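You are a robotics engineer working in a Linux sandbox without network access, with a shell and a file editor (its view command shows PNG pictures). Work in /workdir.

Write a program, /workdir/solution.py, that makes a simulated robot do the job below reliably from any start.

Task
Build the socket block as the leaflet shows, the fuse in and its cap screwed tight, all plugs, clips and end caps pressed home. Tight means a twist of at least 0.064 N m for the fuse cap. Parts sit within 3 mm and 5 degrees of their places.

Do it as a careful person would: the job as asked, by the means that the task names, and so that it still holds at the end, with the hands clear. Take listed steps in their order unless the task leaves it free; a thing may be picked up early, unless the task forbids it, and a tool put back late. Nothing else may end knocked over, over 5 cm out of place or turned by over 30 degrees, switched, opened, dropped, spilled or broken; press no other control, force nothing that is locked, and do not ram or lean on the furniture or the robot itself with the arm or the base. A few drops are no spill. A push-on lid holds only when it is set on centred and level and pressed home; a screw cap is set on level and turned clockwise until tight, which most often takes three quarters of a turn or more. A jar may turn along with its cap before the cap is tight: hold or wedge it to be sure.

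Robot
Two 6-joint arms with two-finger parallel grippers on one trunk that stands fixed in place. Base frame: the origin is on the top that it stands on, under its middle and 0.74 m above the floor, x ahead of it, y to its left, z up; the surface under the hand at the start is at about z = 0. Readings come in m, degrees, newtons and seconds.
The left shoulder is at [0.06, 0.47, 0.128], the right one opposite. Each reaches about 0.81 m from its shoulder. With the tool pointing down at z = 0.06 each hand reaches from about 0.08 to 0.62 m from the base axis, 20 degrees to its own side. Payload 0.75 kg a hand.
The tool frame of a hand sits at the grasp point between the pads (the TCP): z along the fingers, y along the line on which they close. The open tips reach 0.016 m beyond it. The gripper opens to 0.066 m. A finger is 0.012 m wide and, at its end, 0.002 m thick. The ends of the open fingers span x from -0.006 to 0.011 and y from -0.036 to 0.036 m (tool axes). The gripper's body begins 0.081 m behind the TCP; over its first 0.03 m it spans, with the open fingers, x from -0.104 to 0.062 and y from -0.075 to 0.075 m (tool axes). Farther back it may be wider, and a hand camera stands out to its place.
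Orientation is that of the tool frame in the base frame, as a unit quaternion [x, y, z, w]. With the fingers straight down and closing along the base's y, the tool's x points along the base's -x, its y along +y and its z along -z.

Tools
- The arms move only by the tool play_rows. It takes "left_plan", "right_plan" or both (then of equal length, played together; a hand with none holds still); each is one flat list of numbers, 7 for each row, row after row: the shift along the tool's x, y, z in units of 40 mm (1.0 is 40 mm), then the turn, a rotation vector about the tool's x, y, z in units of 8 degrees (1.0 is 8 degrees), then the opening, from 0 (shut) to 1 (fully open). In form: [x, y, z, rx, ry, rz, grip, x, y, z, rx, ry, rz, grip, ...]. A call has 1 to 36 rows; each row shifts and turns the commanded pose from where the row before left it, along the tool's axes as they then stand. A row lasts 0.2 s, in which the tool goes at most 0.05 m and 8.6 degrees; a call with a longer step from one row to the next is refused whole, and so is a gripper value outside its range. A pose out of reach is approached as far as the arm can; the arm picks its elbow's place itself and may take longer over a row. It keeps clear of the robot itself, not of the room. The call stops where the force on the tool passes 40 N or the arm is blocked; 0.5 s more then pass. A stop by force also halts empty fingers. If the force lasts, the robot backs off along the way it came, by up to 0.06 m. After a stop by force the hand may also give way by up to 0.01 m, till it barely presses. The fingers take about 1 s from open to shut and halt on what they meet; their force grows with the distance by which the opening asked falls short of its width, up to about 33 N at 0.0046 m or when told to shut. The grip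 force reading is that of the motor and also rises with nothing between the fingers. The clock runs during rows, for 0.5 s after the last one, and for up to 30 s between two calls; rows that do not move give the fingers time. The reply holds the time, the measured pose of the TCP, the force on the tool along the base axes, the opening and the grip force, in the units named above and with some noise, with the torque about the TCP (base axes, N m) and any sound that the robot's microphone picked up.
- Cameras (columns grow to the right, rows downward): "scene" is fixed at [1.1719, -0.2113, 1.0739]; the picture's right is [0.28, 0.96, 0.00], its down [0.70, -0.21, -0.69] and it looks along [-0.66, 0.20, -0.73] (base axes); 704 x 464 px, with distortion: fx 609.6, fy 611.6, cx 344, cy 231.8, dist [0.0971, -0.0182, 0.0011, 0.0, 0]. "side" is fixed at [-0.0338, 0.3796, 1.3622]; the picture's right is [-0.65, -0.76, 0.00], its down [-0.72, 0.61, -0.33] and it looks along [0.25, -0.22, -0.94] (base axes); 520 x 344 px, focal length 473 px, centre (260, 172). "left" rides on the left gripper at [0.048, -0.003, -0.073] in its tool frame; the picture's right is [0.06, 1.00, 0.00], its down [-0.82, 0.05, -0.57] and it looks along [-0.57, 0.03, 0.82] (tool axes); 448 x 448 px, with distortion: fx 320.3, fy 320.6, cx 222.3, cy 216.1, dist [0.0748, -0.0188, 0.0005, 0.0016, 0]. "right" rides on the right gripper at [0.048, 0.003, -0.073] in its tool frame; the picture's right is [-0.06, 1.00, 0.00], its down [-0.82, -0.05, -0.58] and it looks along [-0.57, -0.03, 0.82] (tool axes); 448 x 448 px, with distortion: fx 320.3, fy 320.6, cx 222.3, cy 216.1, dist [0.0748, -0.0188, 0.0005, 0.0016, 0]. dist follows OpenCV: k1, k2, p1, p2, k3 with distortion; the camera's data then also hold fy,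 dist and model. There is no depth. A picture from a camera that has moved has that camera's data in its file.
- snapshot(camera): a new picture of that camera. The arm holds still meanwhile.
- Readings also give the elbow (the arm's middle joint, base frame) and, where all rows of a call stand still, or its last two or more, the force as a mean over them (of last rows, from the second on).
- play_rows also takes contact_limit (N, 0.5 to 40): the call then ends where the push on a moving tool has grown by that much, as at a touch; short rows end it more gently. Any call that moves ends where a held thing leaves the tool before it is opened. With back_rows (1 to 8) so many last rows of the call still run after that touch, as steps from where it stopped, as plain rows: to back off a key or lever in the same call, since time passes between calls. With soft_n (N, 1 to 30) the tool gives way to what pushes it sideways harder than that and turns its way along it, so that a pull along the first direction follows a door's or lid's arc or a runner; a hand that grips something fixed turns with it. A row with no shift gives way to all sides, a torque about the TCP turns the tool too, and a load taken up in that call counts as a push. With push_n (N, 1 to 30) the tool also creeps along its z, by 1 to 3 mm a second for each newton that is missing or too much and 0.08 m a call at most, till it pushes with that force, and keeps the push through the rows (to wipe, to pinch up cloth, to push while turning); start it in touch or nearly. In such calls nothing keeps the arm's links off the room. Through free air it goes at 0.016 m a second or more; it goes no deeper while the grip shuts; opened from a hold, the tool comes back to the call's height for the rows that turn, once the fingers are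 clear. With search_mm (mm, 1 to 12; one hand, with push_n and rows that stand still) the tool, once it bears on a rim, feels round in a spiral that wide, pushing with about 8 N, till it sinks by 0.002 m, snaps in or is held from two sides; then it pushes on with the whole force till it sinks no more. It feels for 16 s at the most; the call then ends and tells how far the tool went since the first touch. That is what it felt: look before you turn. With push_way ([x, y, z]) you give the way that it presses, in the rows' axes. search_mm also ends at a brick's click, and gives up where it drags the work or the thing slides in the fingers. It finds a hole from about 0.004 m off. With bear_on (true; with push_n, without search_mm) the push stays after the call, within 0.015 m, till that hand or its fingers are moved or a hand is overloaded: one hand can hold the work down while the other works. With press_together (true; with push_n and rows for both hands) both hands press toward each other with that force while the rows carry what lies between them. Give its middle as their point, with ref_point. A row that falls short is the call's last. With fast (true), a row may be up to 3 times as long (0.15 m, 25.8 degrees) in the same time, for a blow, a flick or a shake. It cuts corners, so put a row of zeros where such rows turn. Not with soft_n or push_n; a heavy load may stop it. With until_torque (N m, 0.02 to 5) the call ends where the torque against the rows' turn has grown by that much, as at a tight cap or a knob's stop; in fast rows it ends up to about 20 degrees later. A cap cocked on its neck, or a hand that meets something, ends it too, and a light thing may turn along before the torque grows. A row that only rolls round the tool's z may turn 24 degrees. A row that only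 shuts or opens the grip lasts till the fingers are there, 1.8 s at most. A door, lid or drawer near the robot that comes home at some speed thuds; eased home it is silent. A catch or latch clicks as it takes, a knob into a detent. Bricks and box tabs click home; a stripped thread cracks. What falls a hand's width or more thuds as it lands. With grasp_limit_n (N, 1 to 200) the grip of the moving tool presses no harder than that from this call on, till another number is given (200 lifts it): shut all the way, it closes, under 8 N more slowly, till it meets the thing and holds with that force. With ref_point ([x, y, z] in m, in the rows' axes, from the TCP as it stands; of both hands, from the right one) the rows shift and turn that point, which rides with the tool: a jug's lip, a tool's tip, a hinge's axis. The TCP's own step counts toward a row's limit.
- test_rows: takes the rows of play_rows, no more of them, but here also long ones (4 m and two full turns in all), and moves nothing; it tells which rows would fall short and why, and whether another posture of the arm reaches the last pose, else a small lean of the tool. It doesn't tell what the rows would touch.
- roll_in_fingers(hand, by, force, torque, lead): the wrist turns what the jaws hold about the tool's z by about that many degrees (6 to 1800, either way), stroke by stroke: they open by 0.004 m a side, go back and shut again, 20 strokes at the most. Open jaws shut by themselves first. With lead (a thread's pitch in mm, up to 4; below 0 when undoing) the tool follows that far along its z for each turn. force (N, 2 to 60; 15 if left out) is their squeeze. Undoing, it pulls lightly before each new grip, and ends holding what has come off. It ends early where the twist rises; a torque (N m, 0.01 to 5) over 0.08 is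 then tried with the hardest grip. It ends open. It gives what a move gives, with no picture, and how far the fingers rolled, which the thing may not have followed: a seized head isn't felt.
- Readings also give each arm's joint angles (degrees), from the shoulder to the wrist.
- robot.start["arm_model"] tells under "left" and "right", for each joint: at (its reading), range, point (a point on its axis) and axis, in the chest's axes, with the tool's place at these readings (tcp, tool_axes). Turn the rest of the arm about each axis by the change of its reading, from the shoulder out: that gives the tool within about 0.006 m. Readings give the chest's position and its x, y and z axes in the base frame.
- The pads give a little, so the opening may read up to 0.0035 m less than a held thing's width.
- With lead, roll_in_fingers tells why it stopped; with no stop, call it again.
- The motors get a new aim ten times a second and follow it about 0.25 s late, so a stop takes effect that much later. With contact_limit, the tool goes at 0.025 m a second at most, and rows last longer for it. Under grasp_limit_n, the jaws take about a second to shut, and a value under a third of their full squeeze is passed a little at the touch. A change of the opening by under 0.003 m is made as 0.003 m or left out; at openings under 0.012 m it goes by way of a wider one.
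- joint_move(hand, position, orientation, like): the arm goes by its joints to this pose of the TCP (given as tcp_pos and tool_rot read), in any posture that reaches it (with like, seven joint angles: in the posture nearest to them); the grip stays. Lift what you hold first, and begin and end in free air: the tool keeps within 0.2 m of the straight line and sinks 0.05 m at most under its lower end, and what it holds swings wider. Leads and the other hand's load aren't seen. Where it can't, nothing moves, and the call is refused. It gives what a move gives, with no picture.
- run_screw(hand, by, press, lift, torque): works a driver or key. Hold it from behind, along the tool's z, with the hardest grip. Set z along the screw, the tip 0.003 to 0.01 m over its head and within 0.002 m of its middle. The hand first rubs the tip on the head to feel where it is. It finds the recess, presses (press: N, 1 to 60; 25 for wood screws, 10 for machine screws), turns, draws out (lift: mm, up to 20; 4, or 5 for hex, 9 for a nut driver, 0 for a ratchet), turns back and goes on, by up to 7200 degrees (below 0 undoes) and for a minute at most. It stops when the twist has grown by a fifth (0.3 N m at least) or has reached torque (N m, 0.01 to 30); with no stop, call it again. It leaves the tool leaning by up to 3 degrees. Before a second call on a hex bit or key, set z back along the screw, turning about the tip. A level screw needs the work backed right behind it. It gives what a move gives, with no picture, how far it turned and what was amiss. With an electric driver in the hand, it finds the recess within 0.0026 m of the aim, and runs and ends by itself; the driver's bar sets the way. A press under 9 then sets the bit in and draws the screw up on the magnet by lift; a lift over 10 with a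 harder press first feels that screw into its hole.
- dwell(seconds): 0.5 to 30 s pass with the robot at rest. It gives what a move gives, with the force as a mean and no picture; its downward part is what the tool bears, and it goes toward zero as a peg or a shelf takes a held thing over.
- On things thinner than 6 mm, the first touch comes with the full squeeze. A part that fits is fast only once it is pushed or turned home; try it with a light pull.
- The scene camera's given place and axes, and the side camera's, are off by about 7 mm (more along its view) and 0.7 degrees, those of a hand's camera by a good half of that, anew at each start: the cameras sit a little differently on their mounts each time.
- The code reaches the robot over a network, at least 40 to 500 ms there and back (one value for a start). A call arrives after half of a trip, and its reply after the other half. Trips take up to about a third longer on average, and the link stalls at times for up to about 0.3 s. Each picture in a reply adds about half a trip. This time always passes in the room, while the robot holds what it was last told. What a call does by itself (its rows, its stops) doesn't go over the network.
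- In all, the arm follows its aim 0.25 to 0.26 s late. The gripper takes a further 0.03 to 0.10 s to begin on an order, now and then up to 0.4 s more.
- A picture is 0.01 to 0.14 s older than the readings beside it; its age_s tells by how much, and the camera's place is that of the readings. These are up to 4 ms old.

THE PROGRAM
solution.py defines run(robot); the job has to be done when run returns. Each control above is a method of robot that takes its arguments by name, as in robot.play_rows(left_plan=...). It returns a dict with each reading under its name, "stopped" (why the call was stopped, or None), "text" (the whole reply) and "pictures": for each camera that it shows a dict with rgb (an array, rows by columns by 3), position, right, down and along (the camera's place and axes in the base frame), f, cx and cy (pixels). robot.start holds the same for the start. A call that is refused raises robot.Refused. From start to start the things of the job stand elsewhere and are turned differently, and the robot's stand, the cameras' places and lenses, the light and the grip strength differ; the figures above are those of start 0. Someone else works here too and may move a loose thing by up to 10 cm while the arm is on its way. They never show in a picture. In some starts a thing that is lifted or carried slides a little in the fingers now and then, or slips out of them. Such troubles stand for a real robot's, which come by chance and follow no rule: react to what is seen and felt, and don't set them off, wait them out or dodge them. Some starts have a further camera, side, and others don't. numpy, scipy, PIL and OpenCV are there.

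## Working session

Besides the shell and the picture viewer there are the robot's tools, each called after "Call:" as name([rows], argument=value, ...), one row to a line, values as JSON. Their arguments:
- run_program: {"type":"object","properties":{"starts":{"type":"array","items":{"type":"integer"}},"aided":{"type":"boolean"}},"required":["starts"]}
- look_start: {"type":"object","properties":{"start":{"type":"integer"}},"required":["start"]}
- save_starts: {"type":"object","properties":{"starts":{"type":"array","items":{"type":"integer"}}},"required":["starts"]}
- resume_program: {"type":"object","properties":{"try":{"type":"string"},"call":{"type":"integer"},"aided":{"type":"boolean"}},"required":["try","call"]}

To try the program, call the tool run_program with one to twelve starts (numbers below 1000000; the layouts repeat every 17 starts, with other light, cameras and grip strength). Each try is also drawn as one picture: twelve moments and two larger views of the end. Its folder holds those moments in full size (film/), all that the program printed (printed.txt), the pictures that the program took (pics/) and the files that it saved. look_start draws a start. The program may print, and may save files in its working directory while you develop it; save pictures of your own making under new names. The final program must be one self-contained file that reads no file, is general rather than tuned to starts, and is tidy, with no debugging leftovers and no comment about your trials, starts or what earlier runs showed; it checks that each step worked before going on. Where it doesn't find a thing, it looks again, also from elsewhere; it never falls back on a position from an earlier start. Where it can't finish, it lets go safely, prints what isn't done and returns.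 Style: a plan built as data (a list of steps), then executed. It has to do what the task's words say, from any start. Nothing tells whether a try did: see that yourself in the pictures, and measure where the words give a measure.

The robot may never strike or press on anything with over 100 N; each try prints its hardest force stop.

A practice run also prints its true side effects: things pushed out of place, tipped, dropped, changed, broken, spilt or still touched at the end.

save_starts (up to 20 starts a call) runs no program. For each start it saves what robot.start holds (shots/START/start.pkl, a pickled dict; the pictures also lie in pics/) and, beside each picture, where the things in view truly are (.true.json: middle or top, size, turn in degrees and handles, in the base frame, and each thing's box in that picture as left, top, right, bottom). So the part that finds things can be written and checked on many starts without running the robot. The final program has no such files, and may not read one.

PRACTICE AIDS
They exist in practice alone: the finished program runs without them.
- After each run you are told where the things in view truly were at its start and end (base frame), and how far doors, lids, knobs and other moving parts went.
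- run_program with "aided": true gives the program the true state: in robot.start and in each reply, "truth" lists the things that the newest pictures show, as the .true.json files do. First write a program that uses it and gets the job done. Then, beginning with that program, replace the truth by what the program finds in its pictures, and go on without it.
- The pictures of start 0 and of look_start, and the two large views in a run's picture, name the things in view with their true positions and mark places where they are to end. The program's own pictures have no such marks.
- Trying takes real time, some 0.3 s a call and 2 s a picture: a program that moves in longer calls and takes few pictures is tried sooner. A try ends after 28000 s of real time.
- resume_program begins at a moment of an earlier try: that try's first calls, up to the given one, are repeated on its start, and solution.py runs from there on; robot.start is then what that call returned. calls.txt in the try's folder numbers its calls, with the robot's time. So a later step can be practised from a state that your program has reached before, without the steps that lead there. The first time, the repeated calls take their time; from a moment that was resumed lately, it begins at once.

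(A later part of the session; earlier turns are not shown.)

```bash
cd /workdir && cat src/j_hands.py
```

```text
# ---------------------------------------------------------------- handling parts

SNUG = spread(0.8, 0.8, 0.5, 0.7, 0.7, 1.2)
HELD, SLID = spread(1.2, 0.6, 1.0, 0.4, 1.2, 0.4), spread(4, 0.6, 4, 0.5, 8, 0.5)
# Where a fit of a grasp starts: its spread, its penalty, and its shifts and its pitch in the tool's frame.
GRIP_GUESSES = [(HELD, 0, x, 0, 0) for x in (0, 2, -2)] + [(SLID, 4, *start) for start in (
    (0, 0, 0), (4, 0, 0), (-4, 0, 0), (0, 5, 0), (0, -4, 0), (0, 0, 12), (0, 0, -12))]


class Hands(Cell):
    """Finds, takes, passes and leaves parts."""

    def watcher(self, point):
        return self.arms[int(point[1] < self.calibration.base[1, 3])]

    def circle(self, point, distance, asides):
        """Yields a growing list of pictures of a place, taken from these sides."""
        arm = self.watcher(point)
        self.park(arm.partner)
        bearing = heading(apply(self.calibration.base, arm.chain.shoulder) - point)
        views = []
        for aside in asides:
            try:
                views.append(self.see(arm, point, distance, bearing + aside))
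            except Trouble:
                continue
            yield views

    def evidence(self, part, views):
        """What the pictures say of a part, and what may hide it."""
        known = self.bodies([part])
        return [Evidence(view, part.kind.colour, known) for view in views], [*known, (BOARD, np.eye(4)), (RAIL, self.rail.T)]

    def confirm(self, part):
        """Looks closely at where a loose part should be; returns whether it is there."""
        found = None
        for views in self.circle(part.T[:3, 3], 190, (-50, 50, 150, -130)):
            if len(views) > 1:
                evidences, blockers = self.evidence(part, views)
                found = identify(part.kind, part.T, evidences, blockers)
                if found.quality < 1.9:
                    other = search(part.kind, views, self.bodies([part]))
                    found = other if other and other.quality > found.quality + 0.1 else found
                log("confirm", part.name, gap(found.T, part.T), found)
                if part.sure and not part.kind.agree(found.T, part.T) and found.lead < 10:
                    found = refined(part.kind, min((found.T @ pose(R) for R in part.kind.lookalikes), key=lambda T: norm(gap(T, part.T)[3:])), evidences, blockers)
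                    found.lead = 10
                if found.quality < 1.2 or found.quality > 1.9 and (found.lead > 10 or part.sure):
                    break
        shots("confirm", views, [(part.kind.shape, found.T)])
        if found is None or found.quality < 1.45:
            return False
        part.sure = found.lead > 10 or part.sure and part.kind.agree(found.T, part.T)
        part.T = found.T
        return True

    def observe(self, part):
        """Brings the pose of a loose part up to date, and searches for it if it is gone."""
        if part.T is not None and self.confirm(part):
            return
        part.T, part.sure = None, False
        if part.last is not None:
            *_, views = self.circle(part.last * (1, 1, 0), 330, (-70, 70, 180))
            found = search(part.kind, views, self.bodies())
            log("wide look", part.name, found)
            part.T = found.T if found and found.quality > 1.3 else None
            if part.T is not None and self.confirm(part):
                return
        self.find_loose()
        if part.T is None or not self.confirm(part):
            raise Trouble(f"the {part.name} is nowhere to be seen")

    def find_loose(self):
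        loose = [part for part in self.parts if not part.placed]
        for part in loose:
            part.T, part.sure = None, False
        self.find_all(loose, self.survey())

    def check_hold(self, arm):
        """Raises if the part has left the fingers."""
        part = arm.held
        if arm.width < 0.5 * width_of(part.kind, part.grasp) and arm.width < 2 * part.kind.half.min() - 3.5:
            part.last, part.sure, arm.held = arm.load[:3, 3], False, None
            raise Trouble(f"the {part.name} slipped out of the {arm.hand} hand")

    def carry(self, arm, T):
        """Takes the part in the hand to a pose through free air."""
        self.travel(arm, arm.solve(T @ arm.held.grasp))
        self.check_hold(arm)

    def inspect(self, arm, views, turns=(np.eye(3),)):
        """Fits the grasp to pictures, the first from the hand's own camera; turns are other ways the part may lie."""
        part = arm.held
        self.check_hold(arm)
        tool, before = views[0].pose @ inv(arm.mount), part.grasp
        pad, into_world = apply(tool, (PAD_MIDDLE, 0, 8)), np.kron(np.eye(2), tool[:3, :3])
        blockers, rated = self.bodies([part]), []
        for R, (cov, penalty, x, z, pitch) in itertools.product(turns, GRIP_GUESSES):
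            P = tool @ inv(before) @ pose(R)
            start = tool @ moved(inv(tool) @ P, np.array([x, 0, z, 0, pitch, 0]))
            node = Node(start, carried(into_world @ cov @ into_world.T, pad, P[:3, 3]), P)
            fit([(view, Node(view.pose), part.kind.shape, node) for view in views], (10, 7, 4, 2) if penalty else (6, 4, 3, 2), blockers)
            error = gap(node.T, P)
            merit = node.support - 0.4 * node.expected - 0.5 * error @ node.info @ error - penalty
            if part.kind.mark is not None:
                merit += 60 * sum(mark_contrast(part.kind, node.T, view, blockers) for view in views)
            rated.append((merit, node))
        merit, best = max(rated, key=lambda pair: pair[0])
        if len(turns) > 1:
            part.sure = all(m < merit - 6 or part.kind.agree(node.T, best.T) for m, node in rated)
        part.grasp = inv(best.T) @ (arm.tool if len(views) > 1 else tool)
        log("inspect", len(views), part.name, gap(inv(part.grasp), inv(before)), f"share {best.share:.2f} of {best.expected:.0f}", [round(float(m - merit)) for m, _ in rated], f"width {arm.width:.1f}", *[v.node for v in views])
        shots("inspect", views, [(part.kind.shape, best.T)])
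        return best.share

    def watch(self, arm):
        """Pictures of the part in this hand from its own camera and, from the side, from the other."""
        other, shape, P = arm.partner, arm.held.kind.shape, arm.load
        own = unit(P[:3, 3] - (arm.tool @ arm.mount)[:3, 3])
        blockers, rated = [(shape, P), (Hand(arm.width), arm.tool), *self.bodies([arm.held])], []
        for distance in (190, 260):
            for q in self.sights(other, P[:3, 3] - 10 * EZ, distance, (10, 22, 34))[0]:
                eye = (other.place(q) @ other.mount)[:3, 3]
                points, weight, _ = shape.facing(apply(inv(P), eye))
                shown = weight @ ~hidden(apply(P, points), eye, blockers) / weight.sum()
                rated.append((0.5 * posture_cost(q) + 3 * (own @ unit(P[:3, 3] - eye)) ** 2 - 4 * shown + distance / 100, q))
        side = self.develop(self.locate(self.look_from(other, [q for _, q in sorted(rated, key=lambda pair: pair[0])])))
        return [self.glance(arm), side]

    def glance(self, arm):
        return self.develop(self.locate(arm.snap()))

    def sweep_for(self, arm, part, T, width):
        """How far beyond the part's sides the fingers had best open at this pose of the tool."""
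        solids = self.obstacles(arm, [part])
        for sweep in (7.0, 5.5, 4.0, 3.2):
            if room_of(T[None], np.array([width]), sweep, solids, False)[0] > 0.45 * sweep:
                return min(sweep, (OPEN - width) / 2)
        return NARROW

    def close_on(self, arm, part, P, grasp, sweep):
        """Slips the open fingers over a part at pose P and shuts them; returns the grasp."""
        T, width = P @ grasp, width_of(part.kind, grasp)
        body = apply(inv(grasp), part.kind.skin)
        mouth = T @ shift(z=min(body[np.abs(body[:, 0] - PAD_MIDDLE) < 12, 2].min() - TIP - 3, -6))
        arm.follow(arm.line(mouth, 20))
        arm.settle(mouth, min(0.3 * sweep, 1.0), slack=1 + 2 * np.abs(T[:3, 2]))
        arm.follow(arm.line(T, 8))
        arm.settle(T, 1.0, 3)
        error = gap(T, arm.tool)
        log("at grasp", part.name, error, "sweep", sweep, f"width {arm.width:.1f}")
        if norm(error[:3]) < 3.5:
            arm.grip(0, grasp_limit_n=12 if part.name == "fuse" else 200)
            log("closed", f"{arm.width:.1f} of {width:.1f}", gap(T, arm.tool))
            if -3.5 < arm.width - width < 4.5:
                return pinched(part.kind, inv(P) @ arm.tool)
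            arm.grip(width + 2 * sweep)
        part.failures.append(grasp)
        self.withdraw(arm)
        raise Trouble(f"the {arm.hand} hand did not get the {part.name}")

    def withdraw(self, arm, distance=45):
        arm.follow(arm.line(arm.tool @ shift(z=-distance), 12))

    def take(self, arm, part, grasp):
        """Shuts the fingers on a resting part."""
        self.park(arm.partner)
        T, width = part.T @ grasp, width_of(part.kind, grasp)
        sweep = self.sweep_for(arm, part, T, width)
        arm.opening = max(width + 2 * sweep, 12.5)
        self.travel(arm, next(q for q in (arm.solve(T @ shift(z=-back)) for back in (55, 45, 35, 0)) if not np.isnan(q).any()), 2)
        view = self.glance(arm)
        found = Sighting(part.kind, part.T, *self.evidence(part, [view]), cov=SNUG)
        log("before grasp", part.name, gap(found.T, part.T), found, view.node)
        shots("before", [view], [(part.kind.shape, found.T)])
        if found.quality < 1.0 and found.node.expected > 12:
            raise Trouble(f"the {part.name} is no longer where it was")
        part.grasp = self.close_on(arm, part, found.T, grasp, sweep)
        part.last, part.T, arm.held = part.T[:3, 3], None, part

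    def pick(self, arm, part, grasp):
        self.take(arm, part, grasp)
        for rise in (max(25, 75 - apply(arm.load, part.kind.skin)[:, 2].min()), part.kind.tip + 22):
            if not np.isnan(arm.solve(shift(z=rise) @ arm.tool)).any():
                break
        arm.follow(arm.line(shift(z=rise) @ arm.tool, 10), 1)
        self.inspect(arm, [self.glance(arm)])

    def release(self, arm):
        """Opens the fingers and draws them off the part."""
        part = arm.held
        part.T = arm.load
        arm.grip(arm.width + 1 + 2 * self.sweep_for(arm, part, arm.tool, width_of(part.kind, part.grasp)))
        arm.held = None
        self.withdraw(arm)

    def lower(self, arm, T, height=12):
        """Sets the part in the hand down at a pose."""
        self.carry(arm, shift(z=height + 18) @ T)
        self.inspect(arm, [self.glance(arm)])
        T = T @ arm.held.grasp
        arm.follow(arm.line(shift(z=2.5) @ T, 12))
        arm.settle(shift(z=2.5) @ T, 0.6, slack=(1, 1, 2.5))
        for force in (0, 2, 4):
            if force == 0 or gap(arm.tool, T)[2] > 0.5:
                arm.follow(arm.line(shift(z=-0.5) @ T), force=-force * EZ)
        log("lowered", arm.held.name, gap(arm.tool, T))

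    def put(self, arm, T):
        part = arm.held
        self.park(arm.partner)
        self.lower(arm, T)
        self.release(arm)
        flat = resting(part.kind, part.T)
        part.T = part.T if flat is None else flat

    def meet(self, holder, place, T):
        """Brings the held part to a place in the air, and the other tool to the pose T in the part's frame."""
        other = holder.partner
        self.park(other)
        self.carry(holder, place)
        self.inspect(holder, [self.glance(holder)])
        self.travel(other, other.solve(holder.load @ T), 2)
        return self.glance(other)

    def hand_over(self, giver, grasp, place):
        taker, part = giver.partner, giver.held
        width = width_of(part.kind, grasp)
        taker.opening = min(width + 2 * (NARROW + 2), OPEN)
        view = self.meet(giver, place, grasp @ shift(z=-60))
        expected = giver.load
        tries = [Node(shift(*offset) @ expected, spread(2, 2, 2, 1.2, 1.2, 1.2), expected) for offset in (np.zeros(3), *3 * view.pose[:3, :2].T, *-3 * view.pose[:3, :2].T)]
        for node in tries:
            fit([(view, Node(view.pose), part.kind.shape, node)], (6, 4, 3, 2))
        seen = max(tries, key=lambda n: n.support - 0.4 * n.expected - norm(gap(n.T, expected)[:3]))
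        log("hand over", part.name, gap(seen.T, expected), f"share {seen.share:.2f} of {seen.expected:.0f}", view.node, [round(float(n.share), 2) for n in tries])
        shots("pass", [view], [(part.kind.shape, seen.T)])
        correction = inv(expected) @ seen.T if seen.share > 0.45 else np.eye(4)
        self.close_on(taker, part, expected @ correction, grasp, NARROW + 2)
        grasp = pinched(part.kind, inv(giver.load @ correction) @ taker.tool)
        giver.grip(giver.width + 1 + 2 * (NARROW + 1))
        part.grasp, giver.held, taker.held = grasp, None, part
        self.withdraw(giver, 55)
        self.park(giver)
        self.inspect(taker, [self.glance(taker)])

    def fetch(self, part, goals, lean, later=None):
        """Gets the part into a hand in which it can go to one of the goals; returns that arm and that goal."""
        for _ in range(9):
            holder = next((arm for arm in self.arms if arm.held is part), None)
            if holder is None:
                self.observe(part)
            cost, moves = Planner(self, part, goals, lean, later).plan()
            log("plan", part.name, f"{cost:.1f}", [(what, arm.hand, round(angle_between((T @ G)[:3, 2], -EZ))) for what, arm, G, T in moves])
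            if not moves:
                raise Trouble(f"no way to take the {part.name} to its place")
            what, arm, grasp, T = moves[0]
            if what == "fit":
                self.park(arm.partner)
                return arm, T
            if what == "pick":
                self.pick(arm, part, grasp)
            elif what == "put":
                self.put(arm, T)
            else:
                self.hand_over(arm, grasp, T)
        raise Trouble(f"the {part.name} does not come to lie right in a hand")
```

```bash
cd /workdir && cat src/k_job.py; cat tmp/x_b.py tmp/dev.py tmp/build.py tmp/ed.py
```

```text
# ---------------------------------------------------------------- the job

class Step(collections.namedtuple("Step", "action part carrier place")):
    @property
    def key(self):
        return self.part, self.place[1, 3]


def seat(x, y, z, yaw):
    return shift(x, y, z) @ turn(EZ, yaw)


MODULES = ("switch module", "white outlet", "grey outlet", "red outlet", "charger module", "data module")
# A place is the part's final pose in the frame of what carries it.
PLAN = [
    Step("press", "end cap", "rail", seat(0, 160, 33.9, 90)),
    *(Step("slide", name, "rail", seat(0, 126 - 49.85 * k, 38, -90)) for k, name in enumerate(MODULES)),
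    Step("press", "end cap", "rail", seat(0, -160, 33.9, 90)),
    Step("drop", "fuse", "switch module", seat(10.2, 0, 21.5, 0)),
    Step("screw", "fuse cap", "switch module", seat(10.2, 0, 30, 0)),
    Step("press", "clip", "rail", seat(47, 75, 27.9, 90)),
    Step("press", "clip", "rail", seat(47, -75, 27.9, 90)),
    Step("press", "outlet tester", "white outlet", seat(0, 0, 41, 90)),
    Step("press", "plug timer", "grey outlet", seat(0, 0, 37.1, 90)),
    Step("press", "phone charger", "red outlet", seat(0, 0, 38.8, 90)),
    Step("press", "purple stick", "charger module", seat(-12, 0, 40, 90)),
    Step("press", "pink stick", "charger module", seat(12, 0, 36.8, 90)),
    Step("press", "teal stick", "data module", seat(-12, 0, 38.6, 90)),
    Step("press", "white stick", "data module", seat(12, 0, 42.7, 90)),
]
ENTRY = seat(0, -184, 38, -90)
SEATED = spread(1.0, 2.0, 0.3, 0.3, 0.3, 1.2)
MISSES = np.stack(np.meshgrid(np.arange(-4, 4.1, 0.2), np.arange(-4, 4.1, 0.2), indexing="ij"), -1)


def alike(kind, T):
    """The poses that are the same as T to this kind of part."""
    return [T @ turn(EZ, spin) @ pose(S) for S in kind.same for spin in (range(0, 360, 30) if kind.is_round else (0,))]


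class Job(Hands):
    """The steps of the leaflet."""

    def __init__(self, robot):
        super().__init__(robot)
        self.chosen = {}

    def named(self, name):
        return next((part for part in self.parts if part.name == name), None)

    def home(self, step):
        return (self.rail.T if step.carrier == "rail" else self.named(step.carrier).T) @ step.place

    def choose(self, step):
        """The part for a step: of the loose ones of its kind, the one that is easiest to bring."""
        if step.key not in self.chosen:
            parts = [part for part in self.parts if part.name == step.part and not part.placed]
            goals = alike(parts[0].kind, self.home(step))
            costs = [1e3 if part.T is None or len(parts) == 1 else Planner(self, part, goals, 25).plan()[0] for part in parts]
            self.chosen[step.key] = parts[int(np.argmin(costs))]
        return self.chosen[step.key]

    def measure(self, part, cov=SEATED):
        """Fits a part that sits in the block to close pictures; returns whether they show it."""
        *_, views = self.circle(part.T[:3, 3], 190, (-50, 50))
        found = Sighting(part.kind, part.T, *self.evidence(part, views), (8, 5, 3, 2), cov)
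        log("measure", part.name, gap(found.T, part.T), found, "at", found.T[:3, 3], f"{heading(found.T[:3, 0]):.1f}")
        shots("measure", views, [(part.kind.shape, found.T)])
        if found.quality > 1.2:
            part.T = found.T
        return found.quality > 1.2

    def aim(self, part, home, lean):
        """Brings a part over its home and measures it there with both cameras; returns the arm and the part's goal."""
        for _ in range(3):
            arm, goal = self.fetch(part, alike(part.kind, home), lean)
            self.carry(arm, shift(z=part.kind.tip + 14) @ goal)
            turns = [R for R in part.kind.lookalikes if abs(width_of(part.kind, R.T @ part.grasp[:3, :3]) - width_of(part.kind, part.grasp)) < 1.5]
            self.inspect(arm, self.watch(arm), [np.eye(3)] if part.sure else turns)
            goals = alike(part.kind, home)
            goal = min(goals, key=lambda T: norm(gap(T, arm.load)[3:]))
            if norm(gap(goal, arm.load)[3:]) < 25 and not np.isnan(arm.solve(goal @ part.grasp)).any():
                return arm, goal
        raise Trouble(f"the {part.name} does not come to lie right in a hand")

    def enter(self, arm, T, depth, forces):
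        """Feels for the opening over the tool's pose T, into which the part's tip goes by depth."""
        chance = np.exp(-0.5 * (MISSES ** 2).sum(-1) / 0.8 ** 2)
        arm.follow(arm.line(shift(z=depth + 3) @ T, 10))
        for _ in range(12):
            best = np.unravel_index(cv2.GaussianBlur(chance, (0, 0), 3).argmax(), chance.shape)
            rim = shift(*MISSES[best], depth) @ T
            arm.settle(shift(z=1.8) @ rim, 0.4, 6, (1, 1, 3))
            log("  hover", MISSES[best], gap(arm.tool, shift(z=depth) @ T))
            for force in forces:
                arm.follow([arm.solve(shift(z=min(gap(arm.tool, rim)[2], 0.5) - 1.5) @ rim)], force=-force * EZ)
                error = gap(arm.tool, shift(z=depth) @ T)
                log("  feel", force, error, arm.reply[arm.hand + "_ft_force"], arm.sounds)
                if error[2] < -2.8 or "snap" in arm.sounds:
                    return True
            self.check_hold(arm)
            chance *= 1 - 0.85 * np.exp(-0.5 * ((MISSES - error[:2]) ** 2).sum(-1) / 0.6 ** 2)
            arm.follow(arm.line(shift(z=2.5 - error[2]) @ arm.tool), force=0 * EZ)
        return False

    def push(self, arm, forces):
        """Presses down harder and harder until something snaps home, then eases off."""
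        for force in forces:
            if "snap" in arm.sounds or arm.follow([arm.solve(shift(z=-1.5) @ arm.tool)], 1, -force * EZ):
                break
            log("  push", force, arm.tool[:3, 3], arm.reply[arm.hand + "_ft_force"], arm.sounds)
        arm.follow([arm.q], force=0 * EZ)
        return "snap" in arm.sounds

    def press(self, step):
        part = self.choose(step)
        if step.carrier != "rail" and not any(arm.held for arm in self.arms):
            self.measure(self.named(step.carrier))
        arm, goal = self.aim(part, self.home(step), 25)
        arm.sounds = ""
        if not self.enter(arm, goal @ part.grasp, part.kind.tip, (0, 2, 4, 7)):
            raise Trouble(f"the {part.name} finds no way into its place")
        snapped = self.push(arm, (9, 12, 15, 18, 21, 24, 26))
        log("pressed", part.name, snapped, gap(arm.load, goal))
        self.inspect(arm, [self.glance(arm), self.glance(arm.partner)])
        log("seen", gap(arm.load, goal))
        if not snapped and gap(arm.load, goal)[2] > 1.5:
            raise Trouble(f"the {part.name} does not go home")
        self.release(arm)
        part.placed = True
        self.measure(part, spread(2, 2, 2, 3, 3, 3))
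        log("RESULT", part.name, snapped, gap(part.T, goal))

    def drop(self, step):
        part = self.choose(step)
        if not any(arm.held for arm in self.arms):
            self.measure(self.named(step.carrier))
        arm, goal = self.aim(part, self.home(step), 25)
        T = goal @ part.grasp
        if not self.enter(arm, T, part.kind.tip, (0, 1.5, 3)):
            raise Trouble(f"the {part.name} finds no way into its holder")
        for force in (1, 2, 3, 4):
            if gap(arm.tool, T)[2] > 2:
                arm.follow(arm.line(T, 4), force=-force * EZ)
            log("  sink", force, gap(arm.tool, T))
        self.release(arm)
        part.placed, part.T = True, shift(z=-6) @ goal
        self.measure(part, spread(0.5, 0.5, 5, 1, 1, 1))
        log("RESULT", part.name, gap(part.T, goal))

    def screw(self, step):
        part = self.choose(step)
        arm, goal = self.aim(part, self.home(step), 4)
        T = goal @ part.grasp
        arm.follow(arm.line(shift(z=part.kind.tip + 3) @ T, 5))
        arm.settle(shift(z=part.kind.tip + 2) @ T, 0.4, 8, (1, 1, 3))
        for force in (0, 2, 4, 6):
            arm.follow(arm.line(T, 3), force=-force * EZ)
            log("  set on", force, gap(arm.tool, T), arm.sounds)
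        self.inspect(arm, [self.glance(arm), self.glance(arm.partner)])
        log("seen", gap(arm.load, goal))
        for _ in range(3):
            arm.take(self.robot.roll_in_fingers(hand=arm.hand, by=720, force=15, torque=0.09, lead=1.5))
            log("rolled", gap(arm.tool, T), arm.reply["text"][-700:])
            if arm.reply["stopped"]:
                break
        arm.command, arm.opening = arm.reading, arm.width
        part.T, part.placed, arm.held = arm.load, True, None
        self.withdraw(arm)
        self.measure(part, spread(1, 1, 3, 2, 2, 2))
        log("RESULT", part.name, gap(part.T, goal))

    def shove(self, arm, home):
        """Slides the module in the hand along the rail, as far towards its home as the arm goes."""
        part = arm.held

        def at(y, x=0.0):
            return self.rail.T @ seat(x, y, 37.5, -90) @ part.grasp

        def along():
            return (inv(self.rail.T) @ arm.load)[1, 3]

        def advance(y, x=0.0, down=2.0, ahead=1.0):
            arm.follow(arm.line(at(y, x), 7), 1, ahead * np.sign(y - along()) * EY - down * EZ)
            self.check_hold(arm)
            log("  slide to", round(y, 1), x, gap(arm.tool, at(y)), arm.reply[arm.hand + "_ft_force"])
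            return y - along()

        end = (inv(self.rail.T) @ home)[1, 3]
        stops = np.linspace(along(), end + 2, 60)
        costs = posture_cost(arm.solve(np.array([at(y) for y in stops])))
        reach = stops[np.cumsum(costs > max(1.5, costs[0] + 0.5)) == 0][-1]
        for x in (0, 0, 1, -1, 1.8, -1.8, 0.5, -0.5, 2.6, -2.6, None):
            if along() > -170:
                break
            if x is None:
                raise Trouble(f"the {part.name} does not go under the rail's lips")
            advance(-180, x, 1.0, 0.5)
            advance(-164, x)
        ahead = 1
        while along() < reach - 3 and ahead < 5:
            ahead += advance(min(along() + 22, reach), ahead=ahead) > 3
        if reach > end:
            advance(along() + 2, ahead=3)
        arm.follow([arm.q], force=0 * EZ)
        self.release(arm)

    def slide(self, step):
        part, home = self.choose(step), self.home(step)
        if not part.placed:
            arm, _ = self.fetch(part, [self.rail.T @ ENTRY], 25, home)
            self.lower(arm, self.rail.T @ ENTRY)
            self.shove(arm, home)
            part.placed = True
        for _ in range(3):
            self.measure(part)
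            if gap(home, part.T)[1] < 1.5:
                log("RESULT", part.name, gap(part.T, home))
                return
            cost, arm, grasp = Planner(self, part, [home], 25, home).direct()
            log("direct", cost, arm.hand)
            if not np.isfinite(cost):
                raise Trouble(f"no hand can slide the {part.name} on")
            self.take(arm, part, grasp)
            self.shove(arm, home)
        raise Trouble(f"the {part.name} does not slide home")

    def recover(self):
        """Lifts the hands clear after a step went wrong."""
        for arm in sorted(self.arms, key=lambda a: -a.tool[2, 3]):
            if not arm.parked and arm.tool[2, 3] < 130:
                arm.follow(arm.line(shift(z=30) @ arm.tool, 6), force=0 * EZ)

    def perform(self, step):
        for _ in range(4):
            try:
                getattr(self, step.action)(step)
                return True
            except Trouble as trouble:
                log("TROUBLE", trouble)
                self.recover()
        return False
FIRST,LAST=0,99
@guarded
def run(robot):
    job=Job(robot); job.parts=[Part(n) for n in NAMES]
    job.find_loose()
    f=Part('fuse'); f.T=shift(60,-375,28); job.parts.append(f)
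    for p in job.parts: log('found',p.name,None if p.T is None else p.T[:3,3])
    save(job,'s_')
    for k,step in enumerate(PLAN[:LAST]):
        log('=== step',k,step.part,'t',TRACE[-1]['t'],time.strftime('%H:%M:%S'))
        try: ok=job.perform(step)
        except Exception:
            import traceback; log(traceback.format_exc()); ok=False
        save(job,f's{k}')
        if not ok:
            log('FAILED',step.part)
            if any(a.held for a in job.arms) or step.action=='slide': break
    for a in job.arms: job.park(a)
# ---- development helpers (not part of the final program)
import pickle,time,os,sys,io
np.set_printoptions(precision=2,suppress=True,linewidth=170)
LOG=open('log.txt','w'); CALLS=[0]; TRACE=[]
def log(*a): print(f'[{CALLS[0]}]',*a,file=LOG,flush=True)
class Spy:
    def __init__(s,r): s.r=r; s.start=r.start; s.Refused=r.Refused
    def __getattr__(s,n):
        f=getattr(s.r,n)
        def g(**k):
            CALLS[0]+=1; out=f(**k); s.last=out
            return out
        return g
_take=Arm.take
def take(self,reply):
    _take(self,reply)
    TRACE.append(dict(call=CALLS[0],hand=self.hand,q=self.q,t=reply['time'],F=reply[self.hand+'_ft_force'],M=reply[self.hand+'_moment'],w=self.width,g=reply[self.hand+'_gripper_force'],stopped=reply.get('stopped')))
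Arm.take=take
_send=Arm.send
def send(self,commands,**k):
    out=_send(self,commands,**k); TRACE[-1]['cmd']=self.chain.inverse(self.command); return out
Arm.send=send
class P(pickle.Pickler):
    def persistent_id(s,o):
        if isinstance(o,Spy): return 'robot'
        if isinstance(o,Kind): return [k for k,v in KINDS.items() if v is o][0]
    def reducer_override(s,o):
        if isinstance(o,type) and globals().get(o.__name__) is o and o.__module__==Arm.__module__: return eval,('__import__("builtins").GL["%s"]'%o.__name__,)
        return NotImplemented
import builtins; builtins.GL=globals()
def save(obj,name):
    with open(name+'.pkl','wb') as f: P(f).dump((CALLS[0],obj))
    log('saved',name)
def load(path,robot):
    u=pickle.Unpickler(open(path,'rb')); u.persistent_load=lambda i: robot if i=='robot' else KINDS[i]
    CALLS[0],obj=u.load(); return obj
NAMES=['red outlet','charger module','data module','outlet tester','switch module','white outlet','grey outlet','plug timer','end cap','end cap','phone charger','teal stick','pink stick','purple stick','white stick','clip','clip','fuse cap']

N=[0]
def note(**k): TRACE[-1].update(k)
def shots(name,views,bodies=()):
    for view in views:
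        im=cv2.resize(np.uint8(255*(np.clip(view.image,0,255)/255)**0.7)[:,:,::-1],None,fx=1.5,fy=1.5)
        for sh,T in bodies:
            for p in Trace(view,view.pose,sh,T).pixels: cv2.circle(im,tuple(int(x) for x in np.round(((p+0.5)*1.5-0.5)*4)),4,(0,255,0),-1,cv2.LINE_AA,2)
        cv2.imwrite(f'v{CALLS[0]:04d}_{N[0]%10}_{name}.jpg',im); N[0]+=1
Sighting.__repr__=lambda s:f'<fill {s.fill:.2f} edges {s.edges:.2f}/{s.node.expected:.0f} q {s.quality:.2f} lead {getattr(s,"lead",0):.0f}>'
Node.__repr__=lambda s:f'<cam {s.share:.2f}/{s.expected:.0f} {"ok" if getattr(s,"trusted",0) else "UNTRUSTED"} {getattr(s,"surprise",0):.1f}>'
def guarded(f):
    def run(robot):
        import traceback
        try: f(Spy(robot))
        except BaseException: log(traceback.format_exc()); raise
        finally: pickle.dump(TRACE,open('trace.pkl','wb')); log('end; robot time',TRACE[-1]['t'] if TRACE else 0,'cpu',round(time.process_time()))
    return run
import sys,glob
s=''.join(open(f).read() for f in sorted(glob.glob('/workdir/src/*.py')))
for n in sys.argv[1:]: s+='\n\n'+open('/workdir/tmp/'+n).read()
open('/workdir/solution.py','w').write(s); compile(s,'solution.py','exec')
def sub(p,*pairs):
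    p='/workdir/'+p; s=open(p).read()
    for a,b in pairs:
        assert s.count(a)==1,(p,a,s.count(a)); s=s.replace(a,b)
    open(p,'w').write(s)
def between(p,a,b,new):
    p='/workdir/'+p; s=open(p).read(); assert s.count(a)==1,(p,a,s.count(a)); i=s.index(a); j=s.index(b,i+1) if b else len(s)
    open(p,'w').write(s[:i]+new+s[j:])
```

```bash
cd /workdir && cat src/g_find.py
```

```text
# ---------------------------------------------------------------- finding parts

# A tint is (log red/green, log blue/green, log brightness) in a picture that is balanced on the board's wood.
# A colour runs through three tints, from shade to glare, with a spread in hue and one in brightness.
COLOURS = {
    "table": ((-0.1, -0.12, 4.8), (-0.1, -0.11, 5.1), (-0.1, -0.11, 5.25), 0.03, 0.12),
    "board": ((0.24, -0.31, 4.5), (0.23, -0.32, 4.84), (0.22, -0.32, 4.95), 0.03, 0.12),
    "pine": ((0.27, -0.49, 4.12), (0.19, -0.39, 5.08), (0.13, -0.28, 5.3), 0.03, 0.12),
    "metal": ((0.03, -0.05, 4.7), (0, 0, 5.4), (-0.06, 0.09, 5.66), 0.03, 0.12),
    "seam": ((-0.1, -0.11, 4.9), (0.2, -0.3, 4.8), (0.02, -0.04, 5.3), 0.04, 0.25),
    "black": ((0.19, -0.24, 3.56), (0, 0, 4.17), (0.02, -0.02, 4.54), 0.035, 0.2),
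    "grey": ((0.07, -0.09, 4.14), (0.02, -0.04, 4.7), (-0.01, 0, 5.12), 0.03, 0.12),
    "white": ((0.08, -0.12, 4.86), (0.01, -0.04, 5.4), (-0.02, 0, 5.55), 0.03, 0.12),
    "cream": ((0.11, -0.24, 4.71), (0.04, -0.14, 5.35), (0.02, -0.1, 5.45), 0.03, 0.2),
    "red": ((1.01, -0.38, 4.04), (0.89, -0.11, 4.8), (0.35, -0.05, 5.11), 0.05, 0.15),
    "blue": ((-0.16, 0.28, 3.99), (-0.42, 0.43, 4.77), (-0.09, 0.18, 5.05), 0.035, 0.17),
    "green": ((-0.38, -0.49, 3.94), (-0.48, -0.36, 4.74), (-0.17, -0.17, 5.1), 0.04, 0.13),
    "yellow": ((0.22, -1.58, 4.69), (0.17, -1.12, 4.96), (0.14, -0.7, 5.16), 0.035, 0.25),
    "orange": ((0.74, -1.17, 3.86), (0.54, -0.65, 4.49), (0.42, -0.43, 4.9), 0.045, 0.3),
    "purple": ((0.31, 0.18, 4.2), (0.35, 0.52, 4.3), (0.24, 0.47, 4.9), 0.035, 0.16),
    "pink": ((0.56, 0, 4.5), (0.6, 0.13, 4.75), (0.42, 0.16, 5.3), 0.035, 0.14),
    "teal": ((-0.8, -0.08, 4.2), (-0.7, 0, 4.8), (-0.35, -0.01, 5.05), 0.04, 0.16),
}
GROUNDS = ("table", "board", "pine", "metal", "seam")
SEAM, CLUTTER = 4, 5
BINS = np.array([(-1.5, 0.03, 100), (-1.8, 0.03, 90), (2.8, 0.14, 21)])


def tints(rgb):
    rgb = rgb + 8
    return np.log(np.stack([rgb[..., 0] / rgb[..., 1], rgb[..., 2] / rgb[..., 1], rgb.mean(-1)], -1))


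@functools.lru_cache(maxsize=None)
def density(colour):
    """How likely each bin is for a colour."""
    grid = np.stack(np.meshgrid(*(lo + step * (np.arange(n) + 0.5) for lo, step, n in BINS), indexing="ij"), -1).reshape(-1, 3)
    shade, plain, glare, hue, brightness = COLOURS[colour]
    sigmas, total = np.array([hue, hue, brightness]), 0
    for mean in [*np.linspace(shade, plain, 5), *np.linspace(plain, glare, 5)]:
        d2 = (((grid - mean) / sigmas) ** 2).sum(1)
        total = total + (1 + d2 / 8) ** -5.5 + 0.015 * (1 + d2 / 48) ** -5.5
    return (0.1 * total / sigmas.prod()).astype(np.float32)


@functools.lru_cache(maxsize=None)
def evidence_table(colour):
    """From -1 to 1 for each ground and bin: how much a pixel speaks for a part of this colour."""
    own = density(colour)
    rest = 0.15 * np.max([density(c) for c in COLOURS if c != colour and c not in GROUNDS], axis=0) + 1.0
    table, board, pine, metal, seam = (density(ground) for ground in GROUNDS)
    rows = []
    for behind in (table, board + 0.1 * pine, pine + 0.1 * board, metal, seam + 0.3 * (table + board + pine)):
        rows.append((own - 2 * behind - 0.4 * rest) / (own + 2 * behind + rest))
    return np.array(rows + [np.minimum(rows[0], 0.2) * 0.5])


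def silhouette(view, solid, mask, value):
    """Paints a solid's outline into the mask."""
    points = solid.points
    if norm(solid.hi - solid.lo) > 120:
        points = np.concatenate([np.linspace(a, b, 12) for a, b in itertools.combinations(points, 2)])
    pixels, depth = view.project(points)
    pixels = pixels[depth > 12]
    if len(pixels) > 2:
        cv2.fillConvexPoly(mask, cv2.convexHull(np.round(np.clip(pixels, -2000, 2000) * 4).astype(np.int32)), value, cv2.LINE_8, 2)


def paint(view, rail, clutter, white):
    """Notes for each pixel what lies behind it on the bare bench, and its balanced colour; returns the balance."""
    ground = np.full((view.height, view.width), CLUTTER, np.uint8)
    for kind, solids in ((0, [TABLE]), (1, BOARD.solids[:1]), (2, BOARD.solids[1:]), (3, [s.at(rail) for s in RAIL.solids]), (CLUTTER, clutter)):
        for solid in solids:
            silhouette(view, solid, ground, kind)
    sample = view.image[::4, ::4][((ground == 1) & (view.free > 0))[::4, ::4]]
    if len(sample):
        ratios = np.log((sample[:, :2] + 8) / (sample[:, 1:] + 8))
        sample = sample[((ratios > 0.03) & (ratios < 0.7)).all(1)]
    if len(sample) > 60:
        wood = np.median(sample, axis=0)
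        share = 1.0 if white is None else len(sample) / (len(sample) + 1500)
        white = wood if white is None else wood ** share * white ** (1 - share)
    if white is not None:
        index = np.clip((tints(view.image * np.float32((150, 118, 84) / white)) - BINS[:, 0]) / BINS[:, 1], 0, BINS[:, 2] - 1).astype(int)
        view.bins = np.ravel_multi_index(tuple(np.moveaxis(index, -1, 0)), tuple(BINS[:, 2].astype(int))).astype(np.int32)
    view.ground = np.where((cv2.morphologyEx(ground, cv2.MORPH_GRADIENT, np.ones((3, 3))) > 0) & (ground != CLUTTER), SEAM, ground)
    return white


class Evidence:
    """What a view says of one colour, leaving out what known bodies explain."""

    def __init__(self, view, colour, known=()):
        self.view = view
        self.open = view.free.copy()
        for shape, T in (*known, *view.blockers):
            for solid in shape.solids:
                silhouette(view, solid.at(T), self.open, 0)
        raw = evidence_table(colour)[view.ground, view.bins]
        self.map = np.where(self.open > 0, raw, 0).astype(np.float32)
        self.outline = copy.copy(view)
        self.outline.image = cv2.GaussianBlur(np.repeat(100 * (1 + raw[:, :, None]), 3, 2).astype(np.float32), (0, 0), 1.0)

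    def seen(self, point, radius):
        """The share of a ball round the point that the picture shows."""
        ring = point + radius * np.array([(0, 0, 0), (1, 0, 0), (-1, 0, 0), (0, 1, 0), (0, -1, 0)]) @ self.view.pose[:3, :3].T
        pixels, depth = self.view.project(ring)
        return float((self.view.shows(pixels) & (depth > 30)).mean())

    def cover(self, shape, T):
        """The sum of evidence within the body's outline, and the outline's area, in square millimetres."""
        mask = np.zeros(self.map.shape, np.uint8)
        for solid in shape.solids:
            silhouette(self.view, solid.at(T), mask, 1)
        scale = (self.view.project(T[:3, 3])[1] / self.view.f[0]) ** 2
        return scale * float(self.map[mask > 0].sum()), scale * float((mask & self.open).sum())


SEARCH = np.stack(np.meshgrid(np.arange(-280, 330, 4.0), np.arange(-540, 552, 4.0), (8, 18, 30, 46, 75), indexing="ij"), -1)


def likely_spots(kind, evidences, count):
    """Places where several pictures agree on the part's colour, the strongest first."""
    total, weight = np.zeros(SEARCH.shape[:3], np.float32), np.zeros(SEARCH.shape[:3], np.float32)
    radius = 0.5 * np.sort(kind.half)[:2].mean()
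    for e in evidences:
        if "search" not in e.view.cache:
            pixels, depth = e.view.project(SEARCH)
            index = np.flatnonzero(e.view.shows(pixels) & (depth > 50) & (depth < 480))
            e.view.cache["search"] = index, pixels.reshape(-1, 2)[index].astype(np.float32), float(np.median(np.r_[depth.ravel()[index], 300]))
        index, pixels, depth = e.view.cache["search"]
        if len(index):
            blurred = cv2.GaussianBlur(np.dstack([e.map, e.open.astype(np.float32)]), (0, 0), radius * e.view.f[0] / depth)
            values = e.view.sample(pixels, blurred)
            total.ravel()[index] += values[:, 0]
            weight.ravel()[index] += values[:, 1]
    merit = total / (weight + 1.0)
    flat, spots = merit.max(2), []
    for _ in range(count):
        i, j = np.unravel_index(flat.argmax(), flat.shape)
        if flat[i, j] < -0.05 + 0.15 * bool(spots):
            break
        spots.append(SEARCH[i, j, merit[i, j].argmax()])
        cv2.circle(flat, (int(j), int(i)), int((kind.half.max() + 8) / 4), -1, -1)
    return spots


def clearest(evidences, point, radius, count):
    """The pictures that show a place best, from differing sides."""
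    rated = [(e.seen(point, radius) ** 2 / norm(e.view.pose[:3, 3] - point), e, unit(e.view.pose[:3, 3] - point)) for e in evidences]
    rated, chosen = [r for r in rated if r[0] > 0.3 / 600], []
    while rated and len(chosen) < count:
        best = max(rated, key=lambda r: r[0] * min([1] + [0.3 + 2 * norm(r[2] - c[2]) for c in chosen]))
        chosen.append(best)
        rated = [r for r in rated if r is not best]
    return [c[1] for c in chosen]


@functools.lru_cache(maxsize=None)
def box_attitudes():
    """Orientations of a box that differ in outline, and which of them lie flat on a face."""
    ups = [(EX, True), (EY, True), (EZ, True)]
    for k in np.arange(40) + 0.5:
        z, a = k / 40, np.pi * (k * 0.618 % 1)
        ups.append((np.array([np.sqrt(1 - z * z) * np.cos(a), np.sqrt(1 - z * z) * np.sin(a), z]), False))
    for (a, b), tilt in itertools.product(itertools.permutations(np.eye(3), 2), (14, 30)):
        ups.append((np.cos(np.radians(tilt)) * a + np.sin(np.radians(tilt)) * b, False))
    found = [(rot(EZ, yaw) @ axes(up, (0.3, 0.5, 0.8)).T, flat) for up, flat in ups for yaw in (range(0, 180, 10) if flat else range(0, 360, 20))]
    return np.array([f[0] for f in found]), np.array([f[1] for f in found])


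def rough_poses(kind, evidences, spot, count):
    """Poses of the part's body near a spot whose outlines best cover its colour in the pictures."""
    turns, flat = box_attitudes()
    pitch = max(1.2, norm(kind.half) / 11)
    inner, outer = int(norm(kind.half) / pitch) + 1, 9
    cells = pitch * np.array(list(itertools.product(range(-inner, inner + 1), repeat=2)), np.float32)
    offsets = pitch * np.array(list(itertools.product(range(-5, 6), range(-5, 6), range(-5, 6))))
    total = np.zeros((len(turns), len(offsets)), np.float32)
    for e in evidences:
        frame = axes(spot - e.view.pose[:3, 3], EY)
        line = pitch * np.arange(-inner - outer, inner + outer + 1)
        plane = spot + line[:, None, None] * frame[:, 0] + line[None, :, None] * frame[:, 1]
        pixels, depth = e.view.project(plane)
        patch = e.view.sample(pixels, cv2.GaussianBlur(e.map, (0, 0), 0.4 * pitch * e.view.f[0] / depth.mean()))
        windows = np.lib.stride_tricks.sliding_window_view(patch, (2 * inner + 1,) * 2).reshape(-1, len(cells))
        edges = (frame.T @ turns)[:, :2] * kind.half
        normals = np.stack([-edges[:, 1], edges[:, 0]], -1)
        widths = np.abs(normals @ edges).sum(2) + 1e-6
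        inside = (np.abs((normals / widths[:, :, None]).astype(np.float32) @ cells.T) <= 1).all(1)
        i, j = np.clip(np.round(offsets @ frame[:, :2] / pitch).astype(int) + outer, 0, 2 * outer).T
        total += (inside.astype(np.float32) @ windows.T)[:, i * (2 * outer + 1) + j]
    lowest = spot[2] + offsets[:, 2] - (np.abs(turns[:, 2]) @ kind.half)[:, None]
    total = np.where(lowest > -pitch, total * np.where(flat, 1.04, 1.0)[:, None], -np.inf)
    merits, poses = total.max(1), []
    for k in np.argsort(-merits)[:150]:
        boxy = turns[k] * kind.half ** 2 @ turns[k].T
        if all(norm(boxy - other) > 0.12 * norm(kind.half) ** 2 * max(np.ptp(kind.half) / kind.half.max(), 0.1) for other, _ in poses):
            poses.append((boxy, pose(turns[k], spot + offsets[total[k].argmax()])))
        if len(poses) == count:
            break
    return [T for _, T in poses]


LOOSE, FLAT = spread(5, 5, 5, 10, 10, 10), spread(5, 5, 0.1, 0.1, 0.1, 10)


def mark_contrast(kind, T, view, blockers):
    """How much brighter the bright points of the part's mark are than the dark ones, or 0 where they do not show."""
    points, eye = apply(T, kind.mark.reshape(-1, 3)), view.pose[:3, 3]
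    pixels = view.project(points)[0]
    facing = unit(eye - points[0]) @ T[:3, 2] * np.sign(kind.mark[0, 0, 2])
    if facing < 0.3 or not view.shows(pixels).all() or hidden(points, eye, blockers).any():
        return 0.0
    mark, opposite = view.sample(pixels).reshape(2, -1).mean(1) + 8
    return float(np.clip(np.log(mark / opposite), -0.3, 0.3))


class Sighting:
    """A pose of a part, fitted to pictures and rated by them."""

    def __init__(self, kind, T, evidences, blockers, spans=(3, 2), cov=LOOSE):
        self.kind, self.node = kind, Node(T, cov)
        self.traces = fit([(e.view, Node(e.view.pose), kind.shape, self.node) for e in evidences], spans, blockers)
        self.T = self.node.T
        covers = np.array([e.cover(kind.shape, self.T) for e in evidences])
        self.fill = covers[:, 0].sum() / max(covers[:, 1].sum(), 1)
        self.edges = self.node.share
        self.quality = self.fill + 2 * self.edges
        self.merit = self.node.support - 0.4 * self.node.expected + 0.04 * covers[:, 0].sum()
        if kind.mark is not None:
            self.merit += 60 * sum(mark_contrast(kind, self.T, e.view, blockers) for e in evidences)


def outlined(kind, T, evidences, blockers):
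    """The pose at which the part's body best follows the border of its colour."""
    node = Node(T, LOOSE)
    fit([(e.outline, Node(e.view.pose), kind.hull, node) for e in evidences], (6, 4, 3), blockers)
    return node


def resting(kind, T):
    """The pose at which the part lies flat on the board or the table, if that is near T."""
    k = np.abs(T[2, :3]).argmax()
    up = T[:3, k] * np.sign(T[2, k])
    level = min((0.0, BOARD_TOP), key=lambda z: abs(z + kind.half[k] - T[2, 3]))
    if angle_between(up, EZ) < 12 and abs(level + kind.half[k] - T[2, 3]) < 4:
        return pose(rotv(unit(np.cross(up, EZ)) * angle_between(up, EZ)) @ T[:3, :3], (*T[:2, 3], level + kind.half[k]))
    return None


def refined(kind, T, evidences, blockers, spans=(3, 2)):
    """A sighting near T; one that lies flat is preferred where it explains the pictures as well."""
    free = Sighting(kind, T, evidences, blockers, spans)
    flat = resting(kind, free.T)
    if flat is not None:
        flat = Sighting(kind, flat, evidences, blockers, spans, FLAT)
        if flat.merit > free.merit - 0.03 * free.node.expected:
            return flat
    return free


def identify(kind, T, evidences, blockers):
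    """The likeliest way round that the part lies in this place; its lead over the next is noted."""
    turns = [R for R in kind.lookalikes if not kind.stands or R[2, 2] > 0 or abs(T[2, 2]) < 0.8]
    tries = [Sighting(kind, T @ pose(R), evidences, blockers, (4, 3) if np.abs(np.abs(R) @ kind.half - kind.half).max() > 1 else (3,))
             for R in turns]
    tries.sort(key=lambda s: -s.merit)
    best = refined(kind, tries[0].T, evidences, blockers)
    best.lead = min([tries[0].merit - s.merit for s in tries[1:] if not kind.agree(s.T, best.T)], default=100)
    return best


def examine(kind, evidences, spot, blockers):
    """The best sighting of a part near a spot."""
    chosen = clearest(evidences, spot, norm(kind.half), 5)
    if len(chosen) < 2:
        return None
    nodes = [outlined(kind, T, chosen, blockers) for T in rough_poses(kind, chosen, spot, 4)]
    best = max(nodes, key=lambda n: sum(e.cover(kind.hull, n.T)[0] for e in chosen) * (0.5 + n.share))
    return identify(kind, best.T, chosen, blockers)


def search(kind, views, known, near=None):
    """The best sighting of a part that is none of the known bodies, or None."""
    evidences = [Evidence(view, kind.colour, known) for view in views]
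    best = None
    for spot in likely_spots(kind, evidences, 4):
        found = examine(kind, evidences, spot, [*known, (BOARD, np.eye(4))])
        if found and (best is None or found.quality > best.quality):
            best = found
        if best and best.quality > 2.1:
            break
    return best
```

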